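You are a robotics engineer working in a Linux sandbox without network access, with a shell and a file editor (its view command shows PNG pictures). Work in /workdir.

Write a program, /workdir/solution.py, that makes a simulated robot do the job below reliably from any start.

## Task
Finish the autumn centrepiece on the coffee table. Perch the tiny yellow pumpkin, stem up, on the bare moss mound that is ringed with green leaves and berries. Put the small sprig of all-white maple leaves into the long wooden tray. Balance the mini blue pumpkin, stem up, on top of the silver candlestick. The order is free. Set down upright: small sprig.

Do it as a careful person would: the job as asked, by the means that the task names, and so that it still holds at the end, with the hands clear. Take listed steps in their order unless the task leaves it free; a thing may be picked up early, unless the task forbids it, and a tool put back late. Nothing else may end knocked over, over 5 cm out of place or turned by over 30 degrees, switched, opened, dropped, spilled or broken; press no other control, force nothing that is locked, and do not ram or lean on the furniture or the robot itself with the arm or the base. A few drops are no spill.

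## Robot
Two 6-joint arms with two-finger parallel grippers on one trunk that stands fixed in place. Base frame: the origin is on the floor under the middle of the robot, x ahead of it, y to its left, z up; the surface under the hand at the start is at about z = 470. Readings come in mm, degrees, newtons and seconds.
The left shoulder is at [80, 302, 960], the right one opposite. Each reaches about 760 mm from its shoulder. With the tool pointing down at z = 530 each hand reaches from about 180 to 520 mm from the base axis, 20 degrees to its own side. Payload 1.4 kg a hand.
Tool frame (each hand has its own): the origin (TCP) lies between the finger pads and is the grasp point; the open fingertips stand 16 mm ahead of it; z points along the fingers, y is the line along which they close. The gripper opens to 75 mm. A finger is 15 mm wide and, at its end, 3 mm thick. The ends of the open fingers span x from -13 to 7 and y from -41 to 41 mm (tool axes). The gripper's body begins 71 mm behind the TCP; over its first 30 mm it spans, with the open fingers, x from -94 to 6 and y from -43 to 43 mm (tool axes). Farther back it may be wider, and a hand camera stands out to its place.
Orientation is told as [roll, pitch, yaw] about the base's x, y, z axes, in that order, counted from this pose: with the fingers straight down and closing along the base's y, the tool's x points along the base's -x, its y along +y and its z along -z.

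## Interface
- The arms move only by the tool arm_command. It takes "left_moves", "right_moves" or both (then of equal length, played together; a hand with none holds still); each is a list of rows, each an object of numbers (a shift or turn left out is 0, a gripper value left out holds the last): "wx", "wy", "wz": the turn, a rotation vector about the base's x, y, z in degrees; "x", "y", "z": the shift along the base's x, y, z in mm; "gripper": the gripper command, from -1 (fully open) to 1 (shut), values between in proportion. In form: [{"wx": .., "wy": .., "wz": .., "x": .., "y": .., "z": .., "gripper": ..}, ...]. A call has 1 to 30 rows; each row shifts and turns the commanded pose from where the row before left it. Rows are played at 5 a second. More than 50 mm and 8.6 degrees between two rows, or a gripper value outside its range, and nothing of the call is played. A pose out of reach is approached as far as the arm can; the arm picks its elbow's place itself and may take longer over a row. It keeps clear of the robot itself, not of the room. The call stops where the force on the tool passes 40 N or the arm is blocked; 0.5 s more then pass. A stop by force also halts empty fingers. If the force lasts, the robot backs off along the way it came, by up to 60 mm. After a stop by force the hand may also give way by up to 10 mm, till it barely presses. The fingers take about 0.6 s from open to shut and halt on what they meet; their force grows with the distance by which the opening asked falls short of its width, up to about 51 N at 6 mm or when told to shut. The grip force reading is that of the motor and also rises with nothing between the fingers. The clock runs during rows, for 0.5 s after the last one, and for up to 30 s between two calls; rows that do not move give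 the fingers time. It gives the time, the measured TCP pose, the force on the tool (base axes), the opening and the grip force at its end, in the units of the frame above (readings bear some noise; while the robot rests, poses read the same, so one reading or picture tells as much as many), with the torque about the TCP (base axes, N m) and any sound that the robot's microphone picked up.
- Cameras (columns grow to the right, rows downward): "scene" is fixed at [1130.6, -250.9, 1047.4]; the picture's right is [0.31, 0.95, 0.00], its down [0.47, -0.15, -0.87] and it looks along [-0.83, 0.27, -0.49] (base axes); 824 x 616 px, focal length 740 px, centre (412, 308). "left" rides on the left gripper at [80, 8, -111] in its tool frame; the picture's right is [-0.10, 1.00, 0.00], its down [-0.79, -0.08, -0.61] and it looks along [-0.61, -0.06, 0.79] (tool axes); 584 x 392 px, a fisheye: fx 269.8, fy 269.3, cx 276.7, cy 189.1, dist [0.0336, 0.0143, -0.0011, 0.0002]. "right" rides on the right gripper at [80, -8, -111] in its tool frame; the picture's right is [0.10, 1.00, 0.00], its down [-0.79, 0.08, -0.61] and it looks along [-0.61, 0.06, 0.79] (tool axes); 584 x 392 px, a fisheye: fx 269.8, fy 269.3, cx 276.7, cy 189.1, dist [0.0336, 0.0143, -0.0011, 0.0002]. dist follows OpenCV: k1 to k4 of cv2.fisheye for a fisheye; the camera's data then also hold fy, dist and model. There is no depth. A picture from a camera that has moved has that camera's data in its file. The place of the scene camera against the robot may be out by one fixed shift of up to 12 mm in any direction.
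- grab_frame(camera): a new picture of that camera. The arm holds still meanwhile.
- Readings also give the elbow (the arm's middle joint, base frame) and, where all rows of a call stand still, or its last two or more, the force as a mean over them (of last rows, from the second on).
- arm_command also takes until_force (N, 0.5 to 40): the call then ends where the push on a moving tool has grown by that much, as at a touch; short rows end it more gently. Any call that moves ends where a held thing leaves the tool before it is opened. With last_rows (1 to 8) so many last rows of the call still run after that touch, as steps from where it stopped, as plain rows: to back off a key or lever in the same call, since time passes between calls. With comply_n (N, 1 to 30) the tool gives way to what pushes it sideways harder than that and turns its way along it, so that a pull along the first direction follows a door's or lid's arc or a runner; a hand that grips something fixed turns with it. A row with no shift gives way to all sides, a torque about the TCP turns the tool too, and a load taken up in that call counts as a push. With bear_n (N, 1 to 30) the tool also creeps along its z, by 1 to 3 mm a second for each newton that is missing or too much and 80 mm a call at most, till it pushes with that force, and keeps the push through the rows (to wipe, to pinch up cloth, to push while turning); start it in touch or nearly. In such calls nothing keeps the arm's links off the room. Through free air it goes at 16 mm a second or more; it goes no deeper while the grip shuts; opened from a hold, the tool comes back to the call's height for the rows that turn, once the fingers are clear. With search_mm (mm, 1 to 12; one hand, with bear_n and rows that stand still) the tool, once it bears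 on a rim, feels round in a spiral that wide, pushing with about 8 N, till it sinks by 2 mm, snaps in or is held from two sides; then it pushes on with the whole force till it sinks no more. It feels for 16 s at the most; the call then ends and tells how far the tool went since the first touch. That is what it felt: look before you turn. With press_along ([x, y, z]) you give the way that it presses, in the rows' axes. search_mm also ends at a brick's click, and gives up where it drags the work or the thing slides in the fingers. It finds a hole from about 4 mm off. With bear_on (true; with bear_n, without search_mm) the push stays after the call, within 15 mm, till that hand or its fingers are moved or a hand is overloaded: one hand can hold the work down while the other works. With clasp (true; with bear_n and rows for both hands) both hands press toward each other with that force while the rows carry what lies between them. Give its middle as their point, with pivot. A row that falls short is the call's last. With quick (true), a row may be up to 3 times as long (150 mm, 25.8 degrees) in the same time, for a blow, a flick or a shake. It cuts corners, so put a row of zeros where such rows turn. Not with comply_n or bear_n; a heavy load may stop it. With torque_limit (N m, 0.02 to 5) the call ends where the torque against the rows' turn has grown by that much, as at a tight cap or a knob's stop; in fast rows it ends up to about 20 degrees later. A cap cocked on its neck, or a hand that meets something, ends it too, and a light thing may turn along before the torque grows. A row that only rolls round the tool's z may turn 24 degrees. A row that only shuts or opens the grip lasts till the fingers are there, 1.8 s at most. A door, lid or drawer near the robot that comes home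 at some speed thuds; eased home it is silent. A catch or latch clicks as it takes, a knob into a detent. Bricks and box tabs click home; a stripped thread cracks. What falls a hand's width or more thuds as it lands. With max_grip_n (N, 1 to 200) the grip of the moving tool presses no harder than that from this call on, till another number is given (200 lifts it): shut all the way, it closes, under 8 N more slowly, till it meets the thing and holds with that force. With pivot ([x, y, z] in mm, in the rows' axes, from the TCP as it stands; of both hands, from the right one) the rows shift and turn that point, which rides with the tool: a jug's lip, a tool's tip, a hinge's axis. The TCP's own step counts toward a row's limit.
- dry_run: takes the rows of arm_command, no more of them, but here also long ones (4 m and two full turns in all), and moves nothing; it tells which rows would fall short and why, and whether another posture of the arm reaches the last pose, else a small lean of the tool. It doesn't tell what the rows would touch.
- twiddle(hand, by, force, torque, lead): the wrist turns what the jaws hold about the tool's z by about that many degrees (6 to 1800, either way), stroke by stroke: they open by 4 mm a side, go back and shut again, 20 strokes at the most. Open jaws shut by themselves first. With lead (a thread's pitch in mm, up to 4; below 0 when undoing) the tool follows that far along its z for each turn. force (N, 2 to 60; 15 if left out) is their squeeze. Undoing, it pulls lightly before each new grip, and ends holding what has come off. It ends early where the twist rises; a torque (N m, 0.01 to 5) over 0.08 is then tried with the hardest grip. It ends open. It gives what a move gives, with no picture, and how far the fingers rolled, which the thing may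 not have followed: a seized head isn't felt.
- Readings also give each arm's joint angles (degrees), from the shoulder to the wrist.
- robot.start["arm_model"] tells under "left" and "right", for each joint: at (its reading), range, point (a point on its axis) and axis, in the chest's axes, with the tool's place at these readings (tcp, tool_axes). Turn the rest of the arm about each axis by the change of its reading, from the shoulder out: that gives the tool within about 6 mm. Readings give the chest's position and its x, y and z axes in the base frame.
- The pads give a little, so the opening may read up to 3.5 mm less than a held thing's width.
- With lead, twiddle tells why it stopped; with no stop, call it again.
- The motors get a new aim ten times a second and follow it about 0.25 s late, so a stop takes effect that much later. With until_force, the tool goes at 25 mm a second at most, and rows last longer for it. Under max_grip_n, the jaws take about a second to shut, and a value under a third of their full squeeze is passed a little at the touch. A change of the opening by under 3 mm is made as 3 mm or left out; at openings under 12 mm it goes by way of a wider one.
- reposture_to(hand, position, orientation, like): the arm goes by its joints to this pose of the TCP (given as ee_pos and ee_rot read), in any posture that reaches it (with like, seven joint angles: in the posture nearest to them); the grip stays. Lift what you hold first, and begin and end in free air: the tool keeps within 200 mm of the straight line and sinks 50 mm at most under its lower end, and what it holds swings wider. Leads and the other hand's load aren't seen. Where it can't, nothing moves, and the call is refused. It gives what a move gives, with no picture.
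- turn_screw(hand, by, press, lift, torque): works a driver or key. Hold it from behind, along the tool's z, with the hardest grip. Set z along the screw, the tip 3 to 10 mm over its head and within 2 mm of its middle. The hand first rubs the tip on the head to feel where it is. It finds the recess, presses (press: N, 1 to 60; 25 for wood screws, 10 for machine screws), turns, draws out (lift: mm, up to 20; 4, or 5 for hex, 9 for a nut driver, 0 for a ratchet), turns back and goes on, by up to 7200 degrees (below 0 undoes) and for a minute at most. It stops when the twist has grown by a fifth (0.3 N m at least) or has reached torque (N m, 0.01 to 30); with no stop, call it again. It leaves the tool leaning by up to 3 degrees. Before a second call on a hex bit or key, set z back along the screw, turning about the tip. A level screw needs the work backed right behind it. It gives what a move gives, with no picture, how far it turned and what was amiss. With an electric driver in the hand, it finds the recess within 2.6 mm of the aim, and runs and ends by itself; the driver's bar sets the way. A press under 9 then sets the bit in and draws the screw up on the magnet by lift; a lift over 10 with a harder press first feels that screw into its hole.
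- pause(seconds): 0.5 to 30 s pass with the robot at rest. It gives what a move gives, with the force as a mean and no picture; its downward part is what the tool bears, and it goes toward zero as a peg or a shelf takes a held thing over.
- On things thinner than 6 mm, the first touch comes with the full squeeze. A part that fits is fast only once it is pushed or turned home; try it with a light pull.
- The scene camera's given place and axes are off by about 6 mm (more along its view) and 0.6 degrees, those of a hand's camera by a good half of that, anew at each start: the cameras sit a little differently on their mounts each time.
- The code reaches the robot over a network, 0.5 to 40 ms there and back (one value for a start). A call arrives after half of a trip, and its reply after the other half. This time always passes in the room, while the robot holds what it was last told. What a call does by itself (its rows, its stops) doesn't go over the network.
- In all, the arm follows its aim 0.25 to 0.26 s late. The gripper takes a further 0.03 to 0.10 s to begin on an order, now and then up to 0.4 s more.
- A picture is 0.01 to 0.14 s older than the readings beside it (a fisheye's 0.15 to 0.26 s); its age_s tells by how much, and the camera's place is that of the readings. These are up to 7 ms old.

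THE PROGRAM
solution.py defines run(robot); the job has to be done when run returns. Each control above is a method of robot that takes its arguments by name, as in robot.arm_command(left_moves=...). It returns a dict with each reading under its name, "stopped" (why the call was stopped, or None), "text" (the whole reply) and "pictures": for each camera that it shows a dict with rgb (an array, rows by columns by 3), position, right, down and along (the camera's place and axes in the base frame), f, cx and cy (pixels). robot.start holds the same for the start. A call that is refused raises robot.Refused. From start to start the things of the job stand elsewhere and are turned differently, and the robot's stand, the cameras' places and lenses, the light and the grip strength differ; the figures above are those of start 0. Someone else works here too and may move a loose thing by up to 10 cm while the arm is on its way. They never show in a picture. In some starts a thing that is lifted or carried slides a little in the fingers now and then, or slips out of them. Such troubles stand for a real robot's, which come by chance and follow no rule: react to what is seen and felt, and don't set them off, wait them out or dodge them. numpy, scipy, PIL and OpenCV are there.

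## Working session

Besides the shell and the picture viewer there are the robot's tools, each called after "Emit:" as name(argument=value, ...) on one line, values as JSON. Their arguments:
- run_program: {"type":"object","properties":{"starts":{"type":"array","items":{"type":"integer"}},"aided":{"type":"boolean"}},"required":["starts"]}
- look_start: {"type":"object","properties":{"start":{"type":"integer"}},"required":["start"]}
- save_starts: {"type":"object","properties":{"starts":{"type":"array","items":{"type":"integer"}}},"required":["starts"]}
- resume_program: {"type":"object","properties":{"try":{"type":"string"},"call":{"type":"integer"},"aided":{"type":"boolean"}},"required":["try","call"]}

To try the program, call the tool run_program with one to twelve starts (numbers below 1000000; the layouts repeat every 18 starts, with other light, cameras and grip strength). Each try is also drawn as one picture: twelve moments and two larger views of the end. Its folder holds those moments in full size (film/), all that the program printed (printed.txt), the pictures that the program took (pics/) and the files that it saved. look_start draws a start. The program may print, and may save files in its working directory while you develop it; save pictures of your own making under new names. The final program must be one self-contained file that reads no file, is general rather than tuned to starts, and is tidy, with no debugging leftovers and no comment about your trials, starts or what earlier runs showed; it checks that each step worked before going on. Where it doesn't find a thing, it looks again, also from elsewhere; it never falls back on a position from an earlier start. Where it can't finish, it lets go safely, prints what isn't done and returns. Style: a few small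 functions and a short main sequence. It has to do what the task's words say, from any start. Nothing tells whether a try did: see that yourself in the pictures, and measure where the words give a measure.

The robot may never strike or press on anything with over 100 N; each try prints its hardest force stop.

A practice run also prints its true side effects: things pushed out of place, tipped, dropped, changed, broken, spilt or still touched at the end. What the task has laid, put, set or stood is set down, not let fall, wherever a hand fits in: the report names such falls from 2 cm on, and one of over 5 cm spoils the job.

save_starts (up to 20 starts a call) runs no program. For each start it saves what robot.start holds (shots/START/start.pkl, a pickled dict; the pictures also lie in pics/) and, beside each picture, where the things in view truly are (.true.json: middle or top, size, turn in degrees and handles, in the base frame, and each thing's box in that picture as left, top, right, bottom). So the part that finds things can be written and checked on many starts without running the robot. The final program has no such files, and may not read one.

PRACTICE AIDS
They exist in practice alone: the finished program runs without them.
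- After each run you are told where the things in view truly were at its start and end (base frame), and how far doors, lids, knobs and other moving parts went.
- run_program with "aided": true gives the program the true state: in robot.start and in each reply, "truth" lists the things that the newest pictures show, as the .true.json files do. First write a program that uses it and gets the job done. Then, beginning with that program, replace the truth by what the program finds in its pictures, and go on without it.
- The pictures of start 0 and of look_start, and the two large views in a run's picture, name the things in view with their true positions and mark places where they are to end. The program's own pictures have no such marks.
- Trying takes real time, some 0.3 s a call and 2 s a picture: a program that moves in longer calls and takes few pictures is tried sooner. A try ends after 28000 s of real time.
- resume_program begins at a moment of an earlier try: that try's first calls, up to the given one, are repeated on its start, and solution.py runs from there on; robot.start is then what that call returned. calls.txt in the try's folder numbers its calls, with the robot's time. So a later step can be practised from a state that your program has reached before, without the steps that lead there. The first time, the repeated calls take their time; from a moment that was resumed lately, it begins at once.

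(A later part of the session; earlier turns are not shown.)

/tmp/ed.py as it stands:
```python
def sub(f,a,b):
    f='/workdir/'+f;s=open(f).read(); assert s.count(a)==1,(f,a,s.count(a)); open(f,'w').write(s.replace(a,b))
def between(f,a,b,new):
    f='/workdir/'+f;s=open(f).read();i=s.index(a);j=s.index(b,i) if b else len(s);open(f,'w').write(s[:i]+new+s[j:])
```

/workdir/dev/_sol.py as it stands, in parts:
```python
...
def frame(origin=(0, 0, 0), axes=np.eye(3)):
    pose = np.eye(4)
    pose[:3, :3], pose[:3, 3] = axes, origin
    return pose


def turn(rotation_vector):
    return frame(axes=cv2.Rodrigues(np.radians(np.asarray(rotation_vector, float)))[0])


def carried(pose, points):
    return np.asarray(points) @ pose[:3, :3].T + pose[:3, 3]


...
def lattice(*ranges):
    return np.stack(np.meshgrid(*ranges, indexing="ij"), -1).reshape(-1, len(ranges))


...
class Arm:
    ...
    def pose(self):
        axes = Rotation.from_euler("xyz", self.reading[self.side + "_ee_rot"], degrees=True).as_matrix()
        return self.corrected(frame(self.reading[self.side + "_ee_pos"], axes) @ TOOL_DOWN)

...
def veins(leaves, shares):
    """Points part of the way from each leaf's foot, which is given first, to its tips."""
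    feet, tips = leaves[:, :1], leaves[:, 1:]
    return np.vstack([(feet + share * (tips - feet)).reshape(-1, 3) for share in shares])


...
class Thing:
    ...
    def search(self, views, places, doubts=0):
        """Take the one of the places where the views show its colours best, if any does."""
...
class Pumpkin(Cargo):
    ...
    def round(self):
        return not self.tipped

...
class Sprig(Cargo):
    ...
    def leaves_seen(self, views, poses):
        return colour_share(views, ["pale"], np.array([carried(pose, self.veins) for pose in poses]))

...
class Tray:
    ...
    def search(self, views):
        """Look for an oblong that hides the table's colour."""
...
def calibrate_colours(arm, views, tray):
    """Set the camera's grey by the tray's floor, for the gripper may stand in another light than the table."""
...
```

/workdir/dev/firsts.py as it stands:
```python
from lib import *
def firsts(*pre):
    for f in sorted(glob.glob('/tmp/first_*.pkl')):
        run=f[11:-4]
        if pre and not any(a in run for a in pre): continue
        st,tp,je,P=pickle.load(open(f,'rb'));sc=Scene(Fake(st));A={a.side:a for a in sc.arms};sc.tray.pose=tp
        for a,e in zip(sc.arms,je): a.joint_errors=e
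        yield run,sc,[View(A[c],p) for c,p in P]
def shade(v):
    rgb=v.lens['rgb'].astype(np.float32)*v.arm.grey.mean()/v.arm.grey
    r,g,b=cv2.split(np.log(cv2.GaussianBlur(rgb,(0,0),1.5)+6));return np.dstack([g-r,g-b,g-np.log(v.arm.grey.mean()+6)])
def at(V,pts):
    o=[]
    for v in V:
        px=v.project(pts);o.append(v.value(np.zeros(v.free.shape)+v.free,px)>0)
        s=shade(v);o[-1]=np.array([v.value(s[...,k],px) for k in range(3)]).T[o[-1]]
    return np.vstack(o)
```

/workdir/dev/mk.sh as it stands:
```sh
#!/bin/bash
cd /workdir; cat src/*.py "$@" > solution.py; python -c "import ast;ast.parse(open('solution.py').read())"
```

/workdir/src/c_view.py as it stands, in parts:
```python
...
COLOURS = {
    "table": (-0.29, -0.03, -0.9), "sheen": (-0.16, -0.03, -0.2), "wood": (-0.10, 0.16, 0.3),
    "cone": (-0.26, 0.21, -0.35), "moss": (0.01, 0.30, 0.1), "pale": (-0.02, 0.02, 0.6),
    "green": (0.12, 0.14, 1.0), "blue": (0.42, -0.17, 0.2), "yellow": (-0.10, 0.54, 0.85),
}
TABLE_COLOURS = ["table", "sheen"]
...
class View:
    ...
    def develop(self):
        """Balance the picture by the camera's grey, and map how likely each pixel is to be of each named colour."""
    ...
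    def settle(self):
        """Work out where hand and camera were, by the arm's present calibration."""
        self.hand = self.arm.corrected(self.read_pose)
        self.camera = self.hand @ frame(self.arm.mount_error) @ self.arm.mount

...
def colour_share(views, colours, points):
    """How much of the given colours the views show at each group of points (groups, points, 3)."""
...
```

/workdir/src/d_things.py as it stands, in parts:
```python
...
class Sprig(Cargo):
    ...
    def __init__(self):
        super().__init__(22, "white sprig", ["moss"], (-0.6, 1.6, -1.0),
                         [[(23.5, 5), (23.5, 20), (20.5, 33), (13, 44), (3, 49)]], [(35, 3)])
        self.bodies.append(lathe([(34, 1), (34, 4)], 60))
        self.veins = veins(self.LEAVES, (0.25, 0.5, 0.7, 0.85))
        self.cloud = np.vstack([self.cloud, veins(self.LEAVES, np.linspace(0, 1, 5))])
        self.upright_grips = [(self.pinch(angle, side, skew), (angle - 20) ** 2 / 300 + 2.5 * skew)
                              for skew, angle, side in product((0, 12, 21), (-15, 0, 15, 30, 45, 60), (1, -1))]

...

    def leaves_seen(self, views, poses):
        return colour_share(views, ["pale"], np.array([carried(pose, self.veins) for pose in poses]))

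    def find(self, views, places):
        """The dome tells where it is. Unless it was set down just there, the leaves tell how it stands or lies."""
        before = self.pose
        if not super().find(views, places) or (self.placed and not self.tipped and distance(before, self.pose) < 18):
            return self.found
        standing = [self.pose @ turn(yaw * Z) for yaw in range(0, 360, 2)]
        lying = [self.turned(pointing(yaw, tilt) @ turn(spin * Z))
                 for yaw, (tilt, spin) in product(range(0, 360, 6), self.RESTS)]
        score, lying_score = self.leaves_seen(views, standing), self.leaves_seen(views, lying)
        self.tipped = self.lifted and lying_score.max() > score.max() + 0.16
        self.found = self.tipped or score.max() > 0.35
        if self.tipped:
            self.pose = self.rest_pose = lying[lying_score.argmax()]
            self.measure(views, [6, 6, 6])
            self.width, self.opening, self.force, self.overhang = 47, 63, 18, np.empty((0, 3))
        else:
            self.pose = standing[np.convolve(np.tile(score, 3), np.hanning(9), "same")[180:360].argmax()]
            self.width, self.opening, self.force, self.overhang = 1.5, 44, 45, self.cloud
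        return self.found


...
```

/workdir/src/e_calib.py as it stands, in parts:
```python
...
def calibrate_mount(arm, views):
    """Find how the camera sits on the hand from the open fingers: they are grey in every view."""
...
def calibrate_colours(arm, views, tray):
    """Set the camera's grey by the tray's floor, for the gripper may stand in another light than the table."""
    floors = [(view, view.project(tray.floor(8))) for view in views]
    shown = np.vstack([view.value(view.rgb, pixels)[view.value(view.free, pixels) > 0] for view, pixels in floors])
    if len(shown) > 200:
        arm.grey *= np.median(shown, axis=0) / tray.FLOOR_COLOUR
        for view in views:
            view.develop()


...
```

```bash
cd /workdir/dev; cat > t_col2.py <<'EOF'
from firsts import *
import re
np.set_printoptions(precision=2)
R=[];names=[]
for run,sc,V in firsts(*sys.argv[1:]):
    N=open(f'/workdir/runs/{run}/notes.txt').read();G=[a.grey.copy() for a in sc.arms]
    for a in sc.arms: calibrate_colours(a,[v for v in V if v.arm is a],sc.tray)
    H=[a.grey.copy() for a in sc.arms]
    for t in (sc.sprig,sc.candlestick,sc.mound):
        m=re.search(t.name+r' (?:True )?\[([^\]]*)\]',N);t.pose=frame([float(x) for x in m[1].split()])
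    fl=carried(sc.tray.pose,np.vstack([lattice(np.arange(-20,21,10),np.arange(100,170,10),[30]),lattice(np.arange(-20,21,10),np.arange(-300,-250,10),[30])]))
    row=[]
    for e,pale in ((0,(-.02,.02,.6)),(.6,(-.035,.04,.4)),(1,(-.035,.04,.4))):
        COLOURS['pale']=pale
        for a,g,h in zip(sc.arms,G,H): a.grey=g**(1-e)*h**e
        for v in V: v.develop()
        th=sc.sprig;st=[th.pose@turn(y*Z) for y in range(0,360,4)];sco=th.leaves_seen(V,st);k=sco.argmax();far=np.roll(sco,-k)[10:-10].max()
        t=sc.candlestick;c=colour_share(V,t.colours,carried(t.pose,t.inside)[None])[0]-.7*colour_share(V,t.colours,carried(t.pose,t.outside)[None])[0]
        t=th;d=colour_share(V,t.colours,carried(t.pose,t.inside)[None])[0]-.7*colour_share(V,t.colours,carried(t.pose,t.outside)[None])[0]
        row.append([sco.max(),sco.max()-far,c,d,np.percentile(colour_share(V,["pale", "green", "moss", "cone"],fl[:,None]),90)])
    R.append(row);names.append(run)
    if run.endswith(('2000','76')): print(run,np.array(row))
R=np.array(R);print('leaf, lead, candle, dome, floor filled')
for q in (0,5,50,95,100): print(q,np.percentile(R,q,axis=0).reshape(3,5).round(2).tolist())
EOF
python t_col2.py
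```

```text
016_start76 [[0.52 0.09 0.76 0.43 0.56]
 [0.49 0.08 0.7  0.55 0.27]
 [0.43 0.07 0.61 0.59 0.19]]
023_start2000 [[0.71 0.14 0.78 0.25 0.88]
 [0.54 0.08 0.71 0.34 0.39]
 [0.33 0.   0.57 0.44 0.29]]
leaf, lead, candle, dome, floor filled
0 [[0.41, 0.03, 0.57, 0.25, 0.02], [0.49, 0.03, 0.59, 0.34, 0.07], [0.33, 0.0, 0.57, 0.36, 0.07]]
5 [[0.46, 0.04, 0.59, 0.4, 0.04], [0.57, 0.05, 0.62, 0.39, 0.12], [0.56, 0.04, 0.61, 0.41, 0.12]]
50 [[0.7, 0.18, 0.72, 0.51, 0.28], [0.73, 0.19, 0.72, 0.53, 0.28], [0.72, 0.19, 0.71, 0.53, 0.26]]
95 [[0.78, 0.32, 0.81, 0.65, 0.45], [0.81, 0.31, 0.78, 0.65, 0.43], [0.81, 0.3, 0.77, 0.65, 0.42]]
100 [[0.81, 0.33, 0.83, 0.7, 0.88], [0.84, 0.34, 0.8, 0.71, 0.48], [0.83, 0.33, 0.77, 0.71, 0.47]]
```

```bash
cd /workdir; PYTHONPATH=/tmp python - <<'EOF'
from ed import *
sub('src/c_view.py','"pale": (-0.02, 0.02, 0.6)','"pale": (-0.035, 0.04, 0.4)')
sub('src/e_calib.py','''"""Set the camera's grey by the tray's floor, for the gripper may stand in another light than the table."""''','''"""Shift the camera's grey toward what the tray's floor tells: the table may lie in another light than the hand."""''')
sub('src/e_calib.py','arm.grey *= np.median(shown, axis=0) / tray.FLOOR_COLOUR','arm.grey *= (np.median(shown, axis=0) / tray.FLOOR_COLOUR) ** 0.6')
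EOF
cd dev; cat > t_yaw.py <<'EOF'
from firsts import *
import re
np.set_printoptions(precision=2)
R=[]
for run,sc,V in firsts(*sys.argv[1:]):
    N=open(f'/workdir/runs/{run}/notes.txt').read()
    for a in sc.arms: calibrate_mount(a,[v for v in V if v.arm is a])
    for v in V: v.settle()
    for a in sc.arms: calibrate_colours(a,[v for v in V if v.arm is a],sc.tray)
    th=sc.sprig;m=re.search(th.name+r' (?:True )?\[([^\]]*)\]',N);th.pose=frame([float(x) for x in m[1].split()])
    st=[th.pose@turn(y*Z) for y in range(0,360,4)]
    def share(sh,col=['pale']): return colour_share(V,col,np.array([carried(p,veins(th.LEAVES,sh)) for p in st]))
    a=share((.25,.5,.7,.85));o=share((1.3,));o2=share((1.5,));b=share((.6,.75,.9));t=1-share((.25,.5,.7,.85),TABLE_COLOURS)
    k0=a.argmax();row=[];s=''
    for sco in (a,b,a-.5*o,a-.5*o2,a-o,a-.5*(o+o2)):
        r=np.roll(sco,-k0);row.append(max(r[:4].max(),r[-4:].max())-r[10:-10].max());s+=' %.2f@%d'%(row[-1],4*(10+r[10:-10].argmax()))
    R.append(row)
    if min(row)<.1: print(run,th.place,k0*4,s,flush=True)
print(np.percentile(R,[0,5,25,50],axis=0))
EOF
python t_yaw.py
```

```text
015_start63 [413.7 173.6 468.8] 88  0.18@200 0.15@204 0.14@176 0.16@176 0.09@176 0.11@176
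015_start68 [ 322.5 -157.5  469.4] 44  0.20@180 0.12@208 0.15@172 0.17@184 0.10@172 0.13@176
015_start69 [433.7 242.3 468.4] 280  0.06@152 0.08@152 0.10@144 0.09@148 0.12@144 0.11@144
017_start2092 [411.  132.1 469.6] 140  0.16@168 0.09@192 0.20@168 0.21@168 0.24@172 0.25@172
017_start3093 [432.1 241.6 469.3] 276  0.05@152 0.04@152 0.08@148 0.08@148 0.12@148 0.12@148
017_start9099 [412.7 173.4 469.2] 88  0.22@200 0.21@204 0.15@180 0.17@180 0.07@180 0.09@180
020_start113 [ 249.3 -125.6  470.3] 0  0.14@168 0.10@172 0.15@200 0.14@200 0.12@112 0.13@200
020_start117 [412.5 175.3 469.4] 88  0.23@176 0.20@204 0.16@176 0.19@176 0.08@176 0.12@176
020_start123 [434.2 241.7 467.3] 280  0.04@148 0.04@148 0.08@148 0.08@148 0.12@148 0.12@148
023_start2000 [353.6 -70.4 470.8] 328  0.10@172 0.08@168 0.14@172 0.11@172 0.15@184 0.13@184
023_start2002 [411.7 132.3 469.5] 140  0.16@168 0.09@192 0.21@172 0.21@168 0.26@172 0.26@172
023_start2007 [411.6 174.3 469.1] 88  0.19@204 0.17@204 0.14@180 0.16@180 0.07@180 0.09@180
[[0.04 0.04 0.08 0.08 0.07 0.09]
 [0.09 0.08 0.12 0.11 0.08 0.11]
 [0.17 0.14 0.17 0.16 0.15 0.13]
 [0.21 0.17 0.21 0.21 0.2  0.21]]
```

```bash
cd /workdir; PYTHONPATH=/tmp python - <<'EOF'
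from ed import *
f='src/d_things.py'
sub(f,"        self.veins = veins(self.LEAVES, (0.25, 0.5, 0.7, 0.85))\n","")
sub(f,'''    def leaves_seen(self, views, poses):
        return colour_share(views, ["pale"], np.array([carried(pose, self.veins) for pose in poses]))
''','''    def leaves_seen(self, views, poses, shares=(0.25, 0.5, 0.7, 0.85)):
        points = veins(self.LEAVES, shares)
        return colour_share(views, ["pale"], np.array([carried(pose, points) for pose in poses]))
''')
sub(f,'''            self.pose = standing[np.convolve''','''            score -= 0.7 * self.leaves_seen(views, standing, shares=(1.3, 1.5))
            self.pose = standing[np.convolve''')
EOF
cd dev; python show.py 023_start2003 76 112; grep -h "track moss" ../runs/0{15,16,17,22,23}*/notes.txt | grep -o "m [01]\.[0-9]*" | sort | head -12 | tr '\n' ' '
```

```text
m 0.24 m 0.32 m 0.36 m 0.50 m 0.56 m 0.64 m 0.65 m 0.67 m 0.68 m 0.70 m 0.72 m 0.72 
```

View /workdir/pics/m.png

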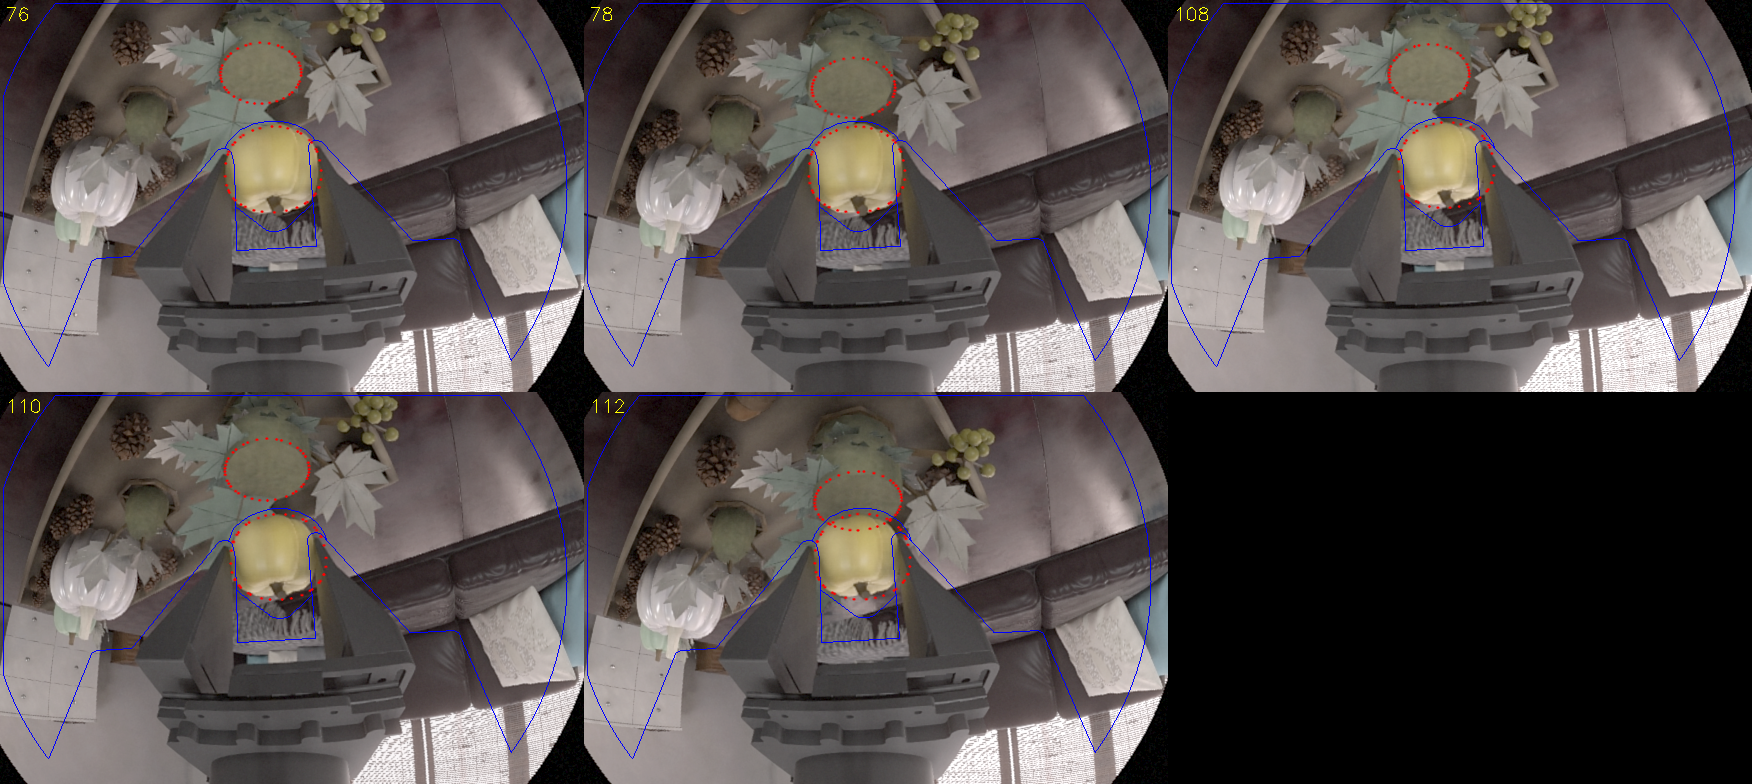

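```bash
cd /workdir; dev/mk.sh dev/tap.py; awk 'length>120{print FILENAME":"FNR": "length}' src/*.py
```

```text
(no output)
```

Emit:
run_program(starts=[2000,2011,2012,2013,2014,2015,2016,2017,2018,2019,2020,2021])

```text
start 2000: the program ran to its end; ended at 113 s after 50 calls; force stops 0; side effects: white leaf pick is still touched; picture: runs/024_start2000/film.png
truly, at the start (base frame, mm): tiny yellow pumpkin middle [456.0, 236.0, 494.0], turned -114.0 degrees; moss mound with leaves and berries middle [579.0, 108.0, 538.0], turned -90.0 degrees; white leaf pick middle [358.0, -64.0, 530.0], turned -35.0 degrees; centre tray top [581.0, -176.0, 478.0], turned -90.0 degrees; mini pumpkin middle [422.0, -177.0, 500.0], turned -101.0 degrees; candlestick middle [332.0, -339.0, 540.0], turned 20.0 degrees; small mint pumpkin middle [579.0, -309.0, 567.0], turned -90.0 degrees; pine cone middle [512.0, -262.0, 502.0], turned 10.0 degrees; pearl pumpkin middle [569.0, -187.0, 548.0], turned -90.0 degrees; pine cone middle [501.0, -220.0, 497.0], turned -40.0 degrees; pine cone middle [515.0, -361.0, 502.0], turned 60.0 degrees; large acorn middle [500.0, 78.0, 491.0], turned 53.0 degrees; pine cone middle [512.0, 24.0, 502.0], turned -90.0 degrees; low moss mound with white leaves middle [589.0, -307.0, 541.0], turned -90.0 degrees; large acorn middle [504.0, -423.0, 491.0], turned 127.0 degrees; pine cone middle [502.0, -147.0, 499.0], turned -90.0 degrees
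truly, at the end (base frame, mm): tiny yellow pumpkin middle [456.0, 236.0, 494.0], turned -114.0 degrees; moss mound with leaves and berries middle [579.0, 108.0, 538.0], turned -90.0 degrees; white leaf pick middle [563.0, -445.0, 543.0], turned 0.0 degrees; centre tray top [581.0, -176.0, 478.0], turned -90.0 degrees; mini pumpkin middle [422.0, -177.0, 500.0], turned -101.0 degrees; candlestick middle [332.0, -339.0, 540.0], turned 20.0 degrees; pine cone middle [520.0, -481.0, 502.0], turned 110.0 degrees; large acorn middle [504.0, -423.0, 491.0], turned 127.0 degrees; pine cone middle [515.0, -361.0, 502.0], turned 60.0 degrees; small mint pumpkin middle [579.0, -309.0, 567.0], turned -90.0 degrees; pine cone middle [648.0, -486.0, 502.0], turned -50.0 degrees; low moss mound with white leaves middle [589.0, -307.0, 541.0], turned -90.0 degrees; pine cone middle [655.0, -366.0, 502.0], turned -100.0 degrees; pine cone middle [512.0, -262.0, 502.0], turned 10.0 degrees; pine cone middle [501.0, -220.0, 497.0], turned -40.0 degrees; pine cone middle [652.0, -238.0, 502.0], turned -150.0 degrees
TypeError: 'NoneType' object is not subscriptable

start 2011: the program ran to its end; ended at 115 s after 51 calls; force stops 0; side effects: white leaf pick is still touched; picture: runs/024_start2011/film.png
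truly, at the start (base frame, mm): tiny yellow pumpkin middle [383.0, 394.0, 494.0], turned 58.0 degrees; moss mound with leaves and berries middle [616.0, 269.0, 538.0], turned -90.0 degrees; white leaf pick middle [367.0, 41.0, 530.0], turned 53.0 degrees; mini pumpkin middle [333.0, -90.0, 500.0], turned 41.0 degrees; candlestick middle [410.0, -220.0, 540.0], turned 139.0 degrees; small mint pumpkin middle [616.0, -148.0, 567.0], turned -90.0 degrees; pine cone middle [549.0, 185.0, 502.0], turned -90.0 degrees; large acorn middle [537.0, 239.0, 491.0], turned 53.0 degrees; pine cone middle [548.0, 298.0, 502.0], turned 160.0 degrees; pine cone middle [538.0, -59.0, 497.0], turned -40.0 degrees; pine cone middle [549.0, -100.0, 502.0], turned 10.0 degrees; pearl pumpkin middle [606.0, -25.0, 548.0], turned -90.0 degrees; pine cone middle [539.0, 14.0, 499.0], turned -90.0 degrees; pine cone middle [552.0, -200.0, 502.0], turned 60.0 degrees; pine cone middle [552.0, 55.0, 502.0], turned -40.0 degrees; low moss mound with white leaves middle [626.0, -146.0, 541.0], turned -90.0 degrees
truly, at the end (base frame, mm): tiny yellow pumpkin middle [383.0, 394.0, 494.0], turned 58.0 degrees; moss mound with leaves and berries middle [616.0, 269.0, 538.0], turned -90.0 degrees; white leaf pick middle [606.0, -267.0, 546.0], turned 11.0 degrees; mini pumpkin middle [333.0, -90.0, 500.0], turned 41.0 degrees; candlestick middle [410.0, -220.0, 540.0], turned 139.0 degrees; large acorn middle [541.0, -262.0, 491.0], turned 127.0 degrees; pine cone middle [557.0, -320.0, 502.0], turned 110.0 degrees; pine cone middle [552.0, -200.0, 502.0], turned 60.0 degrees; small mint pumpkin middle [616.0, -148.0, 567.0], turned -90.0 degrees; pine cone middle [685.0, -324.0, 502.0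], turned -50.0 degrees; low moss mound with white leaves middle [626.0, -146.0, 541.0], turned -90.0 degrees; pine cone middle [692.0, -205.0, 502.0], turned -100.0 degrees; pine cone middle [549.0, -100.0, 502.0], turned 10.0 degrees; pine cone middle [538.0, -59.0, 497.0], turned -40.0 degrees; pine cone middle [689.0, -77.0, 502.0], turned -150.0 degrees; pearl pumpkin middle [606.0, -25.0, 548.0], turned -90.0 degrees
TypeError: 'NoneType' object is not subscriptable

start 2012: the program ran to its end; ended at 118 s after 53 calls; force stops 0; side effects: white leaf pick is still touched; picture: runs/024_start2012/film.png
truly, at the start (base frame, mm): tiny yellow pumpkin middle [268.0, 26.0, 494.0], turned -43.0 degrees; moss mound with leaves and berries middle [579.0, 20.0, 538.0], turned -90.0 degrees; white leaf pick middle [326.0, -161.0, 530.0], turned 42.0 degrees; centre tray top [581.0, -264.0, 478.0], turned -90.0 degrees; mini pumpkin middle [299.0, -287.0, 500.0], turned -119.0 degrees; candlestick middle [345.0, -427.0, 540.0], turned -38.0 degrees; small mint pumpkin middle [579.0, -397.0, 567.0], turned -90.0 degrees; pine cone middle [512.0, -349.0, 502.0], turned 10.0 degrees; pine cone middle [501.0, -308.0, 497.0], turned -40.0 degrees; pearl pumpkin middle [569.0, -274.0, 548.0], turned -90.0 degrees; pine cone middle [515.0, -449.0, 502.0], turned 60.0 degrees; pine cone middle [502.0, -235.0, 499.0], turned -90.0 degrees; large acorn middle [504.0, -511.0, 491.0], turned 127.0 degrees; large acorn middle [500.0, -10.0, 491.0], turned 53.0 degrees; pine cone middle [511.0, 49.0, 502.0], turned 160.0 degrees; low moss mound with white leaves middle [589.0, -395.0, 541.0], turned -90.0 degrees
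truly, at the end (base frame, mm): tiny yellow pumpkin middle [268.0, 26.0, 494.0], turned -43.0 degrees; moss mound with leaves and berries middle [579.0, 20.0, 538.0], turned -90.0 degrees; white leaf pick middle [567.0, -520.0, 545.0], turned 19.0 degrees; centre tray top [581.0, -264.0, 478.0], turned -90.0 degrees; mini pumpkin middle [299.0, -287.0, 500.0], turned -119.0 degrees; candlestick middle [345.0, -427.0, 540.0], turned -38.0 degrees; pine cone middle [520.0, -569.0, 502.0], turned 110.0 degrees; large acorn middle [504.0, -511.0, 491.0], turned 127.0 degrees; pine cone middle [515.0, -449.0, 502.0], turned 60.0 degrees; small mint pumpkin middle [579.0, -397.0, 567.0], turned -90.0 degrees; pine cone middle [648.0, -573.0, 502.0], turned -50.0 degrees; low moss mound with white leaves middle [589.0, -395.0, 541.0], turned -90.0 degrees; pine cone middle [655.0, -454.0, 502.0], turned -100.0 degrees; pine cone middle [512.0, -349.0, 502.0], turned 10.0 degrees; pine cone middle [501.0, -308.0, 497.0], turned -40.0 degrees; pine cone middle [652.0, -326.0, 502.0], turned -150.0 degrees
TypeError: 'NoneType' object is not subscriptable

start 2013: the program ran to its end; ended at 109 s after 49 calls; force stops 0; side effects: white leaf pick is still touched; picture: runs/024_start2013/film.png
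truly, at the start (base frame, mm): tiny yellow pumpkin middle [333.0, 208.0, 494.0], turned -160.0 degrees; moss mound with leaves and berries middle [629.0, 295.0, 538.0], turned -90.0 degrees; white leaf pick middle [438.0, 255.0, 530.0], turned -80.0 degrees; mini pumpkin middle [453.0, -110.0, 500.0], turned -169.0 degrees; candlestick middle [412.0, -214.0, 540.0], turned 94.0 degrees; large acorn middle [550.0, 265.0, 491.0], turned 53.0 degrees; pine cone middle [561.0, 324.0, 502.0], turned 160.0 degrees; pine cone middle [562.0, 211.0, 502.0], turned -90.0 degrees; small mint pumpkin middle [629.0, -122.0, 567.0], turned -90.0 degrees; pine cone middle [565.0, 81.0, 502.0], turned -40.0 degrees; pine cone middle [562.0, -74.0, 502.0], turned 10.0 degrees; pine cone middle [565.0, -174.0, 502.0], turned 60.0 degrees; pine cone middle [552.0, 40.0, 499.0], turned -90.0 degrees; pine cone middle [551.0, -33.0, 497.0], turned -40.0 degrees; large acorn middle [554.0, -236.0, 491.0], turned 127.0 degrees; pearl pumpkin middle [619.0, 1.0, 548.0], turned -90.0 degrees
truly, at the end (base frame, mm): tiny yellow pumpkin middle [333.0, 208.0, 494.0], turned -160.0 degrees; moss mound with leaves and berries middle [629.0, 295.0, 538.0], turned -90.0 degrees; white leaf pick middle [616.0, 142.0, 551.0], turned 2.0 degrees; mini pumpkin middle [453.0, -110.0, 500.0], turned -169.0 degrees; candlestick middle [412.0, -214.0, 540.0], turned 94.0 degrees; pine cone middle [565.0, 81.0, 502.0], turned -40.0 degrees; pine cone middle [562.0, 211.0, 502.0], turned -90.0 degrees; pine cone middle [552.0, 40.0, 499.0], turned -90.0 degrees; pearl pumpkin middle [619.0, 1.0, 548.0], turned -90.0 degrees; large acorn middle [550.0, 265.0, 491.0], turned 53.0 degrees; pine cone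 middle [705.0, 221.0, 502.0], turned 0.0 degrees; centrepiece tray middle [631.0, 11.0, 492.0], turned -90.0 degrees; pine cone middle [706.0, 47.0, 502.0], turned 100.0 degrees; pine cone middle [551.0, -33.0, 497.0], turned -40.0 degrees; pine cone middle [561.0, 324.0, 502.0], turned 160.0 degrees; pine cone middle [706.0, -2.0, 504.0], turned 10.0 degrees
TypeError: 'NoneType' object is not subscriptable

start 2014: the program ran to its end; ended at 107 s after 48 calls; force stops 0; side effects: white leaf pick is still touched; picture: runs/024_start2014/film.png
truly, at the start (base frame, mm): tiny yellow pumpkin middle [245.0, 372.0, 494.0], turned 65.0 degrees; moss mound with leaves and berries middle [529.0, 414.0, 538.0], turned -90.0 degrees; white leaf pick middle [344.0, 351.0, 530.0], turned 78.0 degrees; mini pumpkin middle [353.0, 173.0, 500.0], turned 36.0 degrees; candlestick middle [237.0, 25.0, 540.0], turned -50.0 degrees; small mint pumpkin middle [529.0, -3.0, 567.0], turned -90.0 degrees; pine cone middle [462.0, 45.0, 502.0], turned 10.0 degrees; pine cone middle [451.0, 86.0, 497.0], turned -40.0 degrees; pine cone middle [465.0, -55.0, 502.0], turned 60.0 degrees; pearl pumpkin middle [519.0, 120.0, 548.0], turned -90.0 degrees; large acorn middle [454.0, -117.0, 491.0], turned 127.0 degrees; pine cone middle [452.0, 159.0, 499.0], turned -90.0 degrees; low moss mound with white leaves middle [539.0, -1.0, 541.0], turned -90.0 degrees; pine cone middle [465.0, 200.0, 502.0], turned -40.0 degrees; pine cone middle [462.0, 330.0, 502.0], turned -90.0 degrees; pine cone middle [470.0, -175.0, 502.0], turned 110.0 degrees
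truly, at the end (base frame, mm): tiny yellow pumpkin middle [245.0, 372.0, 494.0], turned 65.0 degrees; moss mound with leaves and berries middle [529.0, 414.0, 538.0], turned -90.0 degrees; white leaf pick middle [520.0, 259.0, 544.0], turned -11.0 degrees; centre tray top [531.0, 130.0, 478.0], turned -90.0 degrees; mini pumpkin middle [353.0, 173.0, 500.0], turned 36.0 degrees; candlestick middle [237.0, 25.0, 540.0], turned -50.0 degrees; pine cone middle [462.0, 330.0, 502.0], turned -90.0 degrees; pine cone middle [465.0, 200.0, 502.0], turned -40.0 degrees; pine cone middle [452.0, 159.0, 499.0], turned -90.0 degrees; large acorn middle [450.0, 384.0, 491.0], turned 53.0 degrees; pearl pumpkin middle [519.0, 120.0, 548.0], turned -90.0 degrees; pine cone middle [605.0, 340.0, 502.0], turned 0.0 degrees; centrepiece tray middle [531.0, 130.0, 492.0], turned -90.0 degrees; pine cone middle [606.0, 166.0, 502.0], turned 100.0 degrees; pine cone middle [461.0, 443.0, 502.0], turned 160.0 degrees; pine cone middle [451.0, 86.0, 497.0], turned -40.0 degrees
TypeError: 'NoneType' object is not subscriptable

start 2015: the program ran to its end; ended at 103 s after 49 calls; force stops 0; side effects: white leaf pick is still touched; picture: runs/024_start2015/film.png
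truly, at the start (base frame, mm): tiny yellow pumpkin middle [296.0, 446.0, 494.0], turned 163.0 degrees; moss mound with leaves and berries middle [579.0, 396.0, 538.0], turned -90.0 degrees; white leaf pick middle [329.0, 314.0, 530.0], turned 7.0 degrees; mini pumpkin middle [277.0, 132.0, 500.0], turned 174.0 degrees; candlestick middle [297.0, 16.0, 540.0], turned 121.0 degrees; pine cone middle [511.0, 425.0, 502.0], turned 160.0 degrees; large acorn middle [500.0, 366.0, 491.0], turned 53.0 degrees; small mint pumpkin middle [579.0, -21.0, 567.0], turned -90.0 degrees; pine cone middle [512.0, 312.0, 502.0], turned -90.0 degrees; pine cone middle [512.0, 27.0, 502.0], turned 10.0 degrees; pine cone middle [501.0, 68.0, 497.0], turned -40.0 degrees; pine cone middle [515.0, -73.0, 502.0], turned 60.0 degrees; pearl pumpkin middle [569.0, 102.0, 548.0], turned -90.0 degrees; large acorn middle [504.0, -135.0, 491.0], turned 127.0 degrees; pine cone middle [502.0, 141.0, 499.0], turned -90.0 degrees; low moss mound with white leaves middle [589.0, -19.0, 541.0], turned -90.0 degrees
truly, at the end (base frame, mm): tiny yellow pumpkin middle [296.0, 446.0, 494.0], turned 163.0 degrees; moss mound with leaves and berries middle [579.0, 396.0, 538.0], turned -90.0 degrees; white leaf pick middle [563.0, 249.0, 544.0], turned -2.0 degrees; centre tray top [581.0, 112.0, 478.0], turned -90.0 degrees; mini pumpkin middle [277.0, 132.0, 500.0], turned 174.0 degrees; candlestick middle [297.0, 16.0, 540.0], turned 121.0 degrees; pine cone middle [512.0, 312.0, 502.0], turned -90.0 degrees; pine cone middle [515.0, 182.0, 502.0], turned -40.0 degrees; pine cone middle [502.0, 141.0, 499.0], turned -90.0 degrees; large acorn middle [500.0, 366.0, 491.0], turned 53.0 degrees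; pearl pumpkin middle [569.0, 102.0, 548.0], turned -90.0 degrees; pine cone middle [655.0, 322.0, 502.0], turned 0.0 degrees; centrepiece tray middle [581.0, 112.0, 492.0], turned -90.0 degrees; pine cone middle [656.0, 148.0, 502.0], turned 100.0 degrees; pine cone middle [511.0, 425.0, 502.0], turned 160.0 degrees; pine cone middle [501.0, 68.0, 497.0], turned -40.0 degrees
TypeError: 'NoneType' object is not subscriptable

start 2016: the program ran to its end; ended at 190 s after 82 calls; force stops 0; side effects: white leaf pick is still touched; picture: runs/024_start2016/film.png
truly, at the start (base frame, mm): tiny yellow pumpkin middle [322.0, 397.0, 494.0], turned 176.0 degrees; moss mound with leaves and berries middle [463.0, 269.0, 538.0], turned -90.0 degrees; white leaf pick middle [293.0, 188.0, 530.0], turned 100.0 degrees; centre tray top [465.0, -15.0, 478.0], turned -90.0 degrees; mini pumpkin middle [299.0, 9.0, 500.0], turned -13.0 degrees; candlestick middle [291.0, -251.0, 540.0], turned -171.0 degrees; small mint pumpkin middle [463.0, -148.0, 567.0], turned -90.0 degrees; pine cone middle [395.0, 298.0, 502.0], turned 160.0 degrees; large acorn middle [384.0, 239.0, 491.0], turned 53.0 degrees; pine cone middle [396.0, 185.0, 502.0], turned -90.0 degrees; pearl pumpkin middle [453.0, -25.0, 548.0], turned -90.0 degrees; pine cone middle [385.0, -59.0, 497.0], turned -40.0 degrees; pine cone middle [396.0, -100.0, 502.0], turned 10.0 degrees; pine cone middle [386.0, 14.0, 499.0], turned -90.0 degrees; pine cone middle [399.0, 55.0, 502.0], turned -40.0 degrees; low moss mound with white leaves middle [473.0, -146.0, 541.0], turned -90.0 degrees
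truly, at the end (base frame, mm): tiny yellow pumpkin middle [322.0, 397.0, 494.0], turned 176.0 degrees; moss mound with leaves and berries middle [463.0, 269.0, 538.0], turned -90.0 degrees; white leaf pick middle [458.0, -270.0, 548.0], turned 20.0 degrees; centre tray top [465.0, -15.0, 478.0], turned -90.0 degrees; mini pumpkin middle [299.0, 9.0, 500.0], turned -13.0 degrees; candlestick middle [291.0, -251.0, 540.0], turned -171.0 degrees; pine cone middle [404.0, -320.0, 502.0], turned 110.0 degrees; large acorn middle [388.0, -262.0, 491.0], turned 127.0 degrees; pine cone middle [399.0, -200.0, 502.0], turned 60.0 degrees; small mint pumpkin middle [463.0, -148.0, 567.0], turned -90.0 degrees; pine cone middle [532.0, -324.0, 502.0], turned -50.0 degrees; low moss mound with white leaves middle [473.0, -146.0, 541.0], turned -90.0 degrees; pine cone middle [539.0, -205.0, 502.0], turned -100.0 degrees; pine cone middle [396.0, -100.0, 502.0], turned 10.0 degrees; pine cone middle [385.0, -59.0, 497.0], turned -40.0 degrees; pine cone middle [536.0, -77.0, 502.0], turned -150.0 degrees
Trouble: the white sprig is not where it should be.
TypeError: 'NoneType' object is not subscriptable

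start 2017: the program ran to its end; ended at 105 s after 47 calls; force stops 0; side effects: white leaf pick is still touched; picture: runs/024_start2017/film.png
truly, at the start (base frame, mm): tiny yellow pumpkin middle [307.0, 287.0, 494.0], turned -11.0 degrees; moss mound with leaves and berries middle [579.0, 272.0, 538.0], turned -90.0 degrees; white leaf pick middle [388.0, 111.0, 530.0], turned -97.0 degrees; mini pumpkin middle [411.0, -27.0, 500.0], turned 39.0 degrees; candlestick middle [347.0, -208.0, 540.0], turned 23.0 degrees; small mint pumpkin middle [579.0, -145.0, 567.0], turned -90.0 degrees; pine cone middle [512.0, -98.0, 502.0], turned 10.0 degrees; pine cone middle [501.0, -56.0, 497.0], turned -40.0 degrees; pine cone middle [515.0, -197.0, 502.0], turned 60.0 degrees; pearl pumpkin middle [569.0, -23.0, 548.0], turned -90.0 degrees; pine cone middle [512.0, 188.0, 502.0], turned -90.0 degrees; large acorn middle [500.0, 242.0, 491.0], turned 53.0 degrees; large acorn middle [504.0, -259.0, 491.0], turned 127.0 degrees; pine cone middle [511.0, 301.0, 502.0], turned 160.0 degrees; pine cone middle [502.0, 17.0, 499.0], turned -90.0 degrees; low moss mound with white leaves middle [589.0, -143.0, 541.0], turned -90.0 degrees
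truly, at the end (base frame, mm): tiny yellow pumpkin middle [307.0, 287.0, 494.0], turned -11.0 degrees; moss mound with leaves and berries middle [579.0, 272.0, 538.0], turned -90.0 degrees; white leaf pick middle [562.0, 130.0, 546.0], turned -18.0 degrees; mini pumpkin middle [411.0, -27.0, 500.0], turned 39.0 degrees; candlestick middle [347.0, -208.0, 540.0], turned 23.0 degrees; pine cone middle [512.0, 188.0, 502.0], turned -90.0 degrees; pine cone middle [515.0, 58.0, 502.0], turned -40.0 degrees; large acorn middle [500.0, 242.0, 491.0], turned 53.0 degrees; pine cone middle [502.0, 17.0, 499.0], turned -90.0 degrees; pine cone middle [655.0, 198.0, 502.0], turned 0.0 degrees; pearl pumpkin middle [569.0, -23.0, 548.0], turned -90.0 degrees; pine cone middle [511.0, 301.0, 502.0], turned 160.0 degrees; centrepiece tray middle [581.0, -12.0, 492.0], turned -90.0 degrees; pine cone middle [656.0, 24.0, 502.0], turned 100.0 degrees; pine cone middle [501.0, -56.0, 497.0], turned -40.0 degrees; pine cone middle [656.0, 305.0, 502.0], turned 50.0 degrees
TypeError: 'NoneType' object is not subscriptable

start 2018: the program ran to its end; ended at 112 s after 49 calls; force stops 0; side effects: white leaf pick is still touched; picture: runs/024_start2018/film.png
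truly, at the start (base frame, mm): tiny yellow pumpkin middle [456.0, 236.0, 494.0], turned -114.0 degrees; moss mound with leaves and berries middle [579.0, 108.0, 538.0], turned -90.0 degrees; white leaf pick middle [358.0, -64.0, 530.0], turned -35.0 degrees; mini pumpkin middle [422.0, -177.0, 500.0], turned -101.0 degrees; candlestick middle [332.0, -339.0, 540.0], turned 20.0 degrees; small mint pumpkin middle [579.0, -309.0, 567.0], turned -90.0 degrees; pine cone middle [512.0, -262.0, 502.0], turned 10.0 degrees; pearl pumpkin middle [569.0, -187.0, 548.0], turned -90.0 degrees; pine cone middle [501.0, -220.0, 497.0], turned -40.0 degrees; pine cone middle [511.0, 137.0, 502.0], turned 160.0 degrees; pine cone middle [515.0, -361.0, 502.0], turned 60.0 degrees; large acorn middle [500.0, 78.0, 491.0], turned 53.0 degrees; pine cone middle [502.0, -147.0, 499.0], turned -90.0 degrees; pine cone middle [512.0, 24.0, 502.0], turned -90.0 degrees; low moss mound with white leaves middle [589.0, -307.0, 541.0], turned -90.0 degrees; large acorn middle [504.0, -423.0, 491.0], turned 127.0 degrees
truly, at the end (base frame, mm): tiny yellow pumpkin middle [456.0, 236.0, 494.0], turned -114.0 degrees; moss mound with leaves and berries middle [579.0, 108.0, 538.0], turned -90.0 degrees; white leaf pick middle [564.0, -48.0, 539.0], turned 30.0 degrees; centre tray top [581.0, -176.0, 478.0], turned -90.0 degrees; mini pumpkin middle [422.0, -177.0, 500.0], turned -101.0 degrees; candlestick middle [332.0, -339.0, 540.0], turned 20.0 degrees; pine cone middle [515.0, -106.0, 502.0], turned -40.0 degrees; pine cone middle [502.0, -147.0, 499.0], turned -90.0 degrees; pine cone middle [512.0, 24.0, 502.0], turned -90.0 degrees; pearl pumpkin middle [569.0, -187.0,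 548.0], turned -90.0 degrees; centrepiece tray middle [581.0, -176.0, 492.0], turned -90.0 degrees; pine cone middle [656.0, -140.0, 502.0], turned 100.0 degrees; large acorn middle [500.0, 78.0, 491.0], turned 53.0 degrees; pine cone middle [501.0, -220.0, 497.0], turned -40.0 degrees; pine cone middle [655.0, 34.0, 502.0], turned 0.0 degrees; pine cone middle [656.0, -189.0, 504.0], turned 10.0 degrees
TypeError: 'NoneType' object is not subscriptable

start 2019: the program ran to its end; ended at 102 s after 47 calls; force stops 0; side effects: white leaf pick is still touched; picture: runs/024_start2019/film.png
truly, at the start (base frame, mm): tiny yellow pumpkin middle [429.0, 395.0, 494.0], turned -115.0 degrees; moss mound with leaves and berries middle [579.0, 401.0, 538.0], turned -90.0 degrees; white leaf pick middle [341.0, 257.0, 530.0], turned 8.0 degrees; mini pumpkin middle [285.0, 33.0, 500.0], turned -50.0 degrees; candlestick middle [399.0, 51.0, 540.0], turned -74.0 degrees; pine cone middle [512.0, 317.0, 502.0], turned -90.0 degrees; large acorn middle [500.0, 371.0, 491.0], turned 53.0 degrees; small mint pumpkin middle [579.0, -16.0, 567.0], turned -90.0 degrees; pine cone middle [515.0, 187.0, 502.0], turned -40.0 degrees; pine cone middle [511.0, 430.0, 502.0], turned 160.0 degrees
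truly, at the end (base frame, mm): tiny yellow pumpkin middle [429.0, 395.0, 494.0], turned -115.0 degrees; moss mound with leaves and berries middle [579.0, 401.0, 538.0], turned -90.0 degrees; white leaf pick middle [565.0, 254.0, 546.0], turned 0.0 degrees; centre tray top [581.0, 117.0, 478.0], turned -90.0 degrees; mini pumpkin middle [285.0, 33.0, 500.0], turned -50.0 degrees; candlestick middle [399.0, 51.0, 540.0], turned -74.0 degrees; pine cone middle [512.0, 317.0, 502.0], turned -90.0 degrees; pine cone middle [515.0, 187.0, 502.0], turned -40.0 degrees; pine cone middle [502.0, 146.0, 499.0], turned -90.0 degrees; large acorn middle [500.0, 371.0, 491.0], turned 53.0 degrees; pearl pumpkin middle [569.0, 107.0, 548.0], turned -90.0 degrees; pine cone middle [655.0, 327.0, 502.0], turned 0.0 degrees; centrepiece tray middle [581.0, 117.0, 492.0], turned -90.0 degrees; pine cone middle [656.0, 153.0, 502.0], turned 100.0 degrees; pine cone middle [511.0, 430.0, 502.0], turned 160.0 degrees; pine cone middle [501.0, 73.0, 497.0], turned -40.0 degrees
TypeError: 'NoneType' object is not subscriptable

start 2020: the program ran to its end; ended at 106 s after 51 calls; force stops 0; side effects: white leaf pick is still touched; picture: runs/024_start2020/film.png
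truly, at the start (base frame, mm): tiny yellow pumpkin middle [396.0, 319.0, 494.0], turned 39.0 degrees; moss mound with leaves and berries middle [615.0, 219.0, 538.0], turned -90.0 degrees; white leaf pick middle [421.0, 130.0, 530.0], turned 140.0 degrees; mini pumpkin middle [384.0, -27.0, 500.0], turned -66.0 degrees; candlestick middle [409.0, -269.0, 540.0], turned -23.0 degrees; pine cone middle [547.0, 248.0, 502.0], turned 160.0 degrees; small mint pumpkin middle [615.0, -198.0, 567.0], turned -90.0 degrees; large acorn middle [536.0, 189.0, 491.0], turned 53.0 degrees; pine cone middle [537.0, -109.0, 497.0], turned -40.0 degrees; pearl pumpkin middle [605.0, -76.0, 548.0], turned -90.0 degrees; pine cone middle [548.0, -151.0, 502.0], turned 10.0 degrees; pine cone middle [538.0, -36.0, 499.0], turned -90.0 degrees; pine cone middle [548.0, 135.0, 502.0], turned -90.0 degrees; pine cone middle [551.0, 5.0, 502.0], turned -40.0 degrees; pine cone middle [551.0, -250.0, 502.0], turned 60.0 degrees; low moss mound with white leaves middle [625.0, -196.0, 541.0], turned -90.0 degrees
truly, at the end (base frame, mm): tiny yellow pumpkin middle [396.0, 319.0, 494.0], turned 39.0 degrees; moss mound with leaves and berries middle [615.0, 219.0, 538.0], turned -90.0 degrees; white leaf pick middle [563.0, 58.0, 540.0], turned 81.0 degrees; mini pumpkin middle [384.0, -27.0, 500.0], turned -66.0 degrees; candlestick middle [409.0, -269.0, 540.0], turned -23.0 degrees; pine cone middle [551.0, 5.0, 502.0], turned -40.0 degrees; pine cone middle [538.0, -36.0, 499.0], turned -90.0 degrees; pearl pumpkin middle [605.0, -76.0, 548.0], turned -90.0 degrees; pine cone middle [548.0, 135.0, 502.0], turned -90.0 degrees; centrepiece tray middle [617.0, -65.0, 492.0], turned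 -90.0 degrees; pine cone middle [537.0, -109.0, 497.0], turned -40.0 degrees; pine cone middle [692.0, -29.0, 502.0], turned 100.0 degrees; large acorn middle [536.0, 189.0, 491.0], turned 53.0 degrees; pine cone middle [692.0, -78.0, 504.0], turned 10.0 degrees; pine cone middle [691.0, 145.0, 502.0], turned 0.0 degrees; pine cone middle [548.0, -151.0, 502.0], turned 10.0 degrees
TypeError: 'NoneType' object is not subscriptable

start 2021: the program ran to its end; ended at 110 s after 50 calls; force stops 0; side effects: white leaf pick is still touched; picture: runs/024_start2021/film.png
truly, at the start (base frame, mm): tiny yellow pumpkin middle [356.0, -103.0, 494.0], turned 88.0 degrees; moss mound with leaves and berries middle [529.0, 32.0, 538.0], turned -90.0 degrees; white leaf pick middle [252.0, -124.0, 530.0], turned 0.0 degrees; mini pumpkin middle [294.0, -264.0, 500.0], turned -86.0 degrees; candlestick middle [302.0, -459.0, 540.0], turned -40.0 degrees; large acorn middle [450.0, 2.0, 491.0], turned 53.0 degrees; pine cone middle [461.0, 61.0, 502.0], turned 160.0 degrees; pine cone middle [462.0, -52.0, 502.0], turned -90.0 degrees; small mint pumpkin middle [529.0, -385.0, 567.0], turned -90.0 degrees; pine cone middle [462.0, -337.0, 502.0], turned 10.0 degrees; pine cone middle [451.0, -296.0, 497.0], turned -40.0 degrees; pine cone middle [465.0, -182.0, 502.0], turned -40.0 degrees; pine cone middle [465.0, -437.0, 502.0], turned 60.0 degrees; pearl pumpkin middle [519.0, -262.0, 548.0], turned -90.0 degrees; pine cone middle [452.0, -223.0, 499.0], turned -90.0 degrees; large acorn middle [454.0, -499.0, 491.0], turned 127.0 degrees
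truly, at the end (base frame, mm): tiny yellow pumpkin middle [356.0, -103.0, 494.0], turned 88.0 degrees; moss mound with leaves and berries middle [529.0, 32.0, 538.0], turned -90.0 degrees; white leaf pick middle [514.0, -115.0, 541.0], turned 19.0 degrees; centre tray top [531.0, -252.0, 478.0], turned -90.0 degrees; mini pumpkin middle [294.0, -264.0, 500.0], turned -86.0 degrees; candlestick middle [302.0, -459.0, 540.0], turned -40.0 degrees; pine cone middle [465.0, -182.0, 502.0], turned -40.0 degrees; pine cone middle [462.0, -52.0, 502.0], turned -90.0 degrees; pine cone middle [452.0, -223.0, 499.0], turned -90.0 degrees; pearl pumpkin middle [519.0, -262.0, 548.0], turned -90.0 degrees; large acorn middle [450.0, 2.0, 491.0], turned 53.0 degrees; centrepiece tray middle [531.0, -252.0, 492.0], turned -90.0 degrees; pine cone middle [606.0, -216.0, 502.0], turned 100.0 degrees; pine cone middle [451.0, -296.0, 497.0], turned -40.0 degrees; pine cone middle [461.0, 61.0, 502.0], turned 160.0 degrees; pine cone middle [606.0, -265.0, 504.0], turned 10.0 degrees
TypeError: 'NoneType' object is not subscriptable
```

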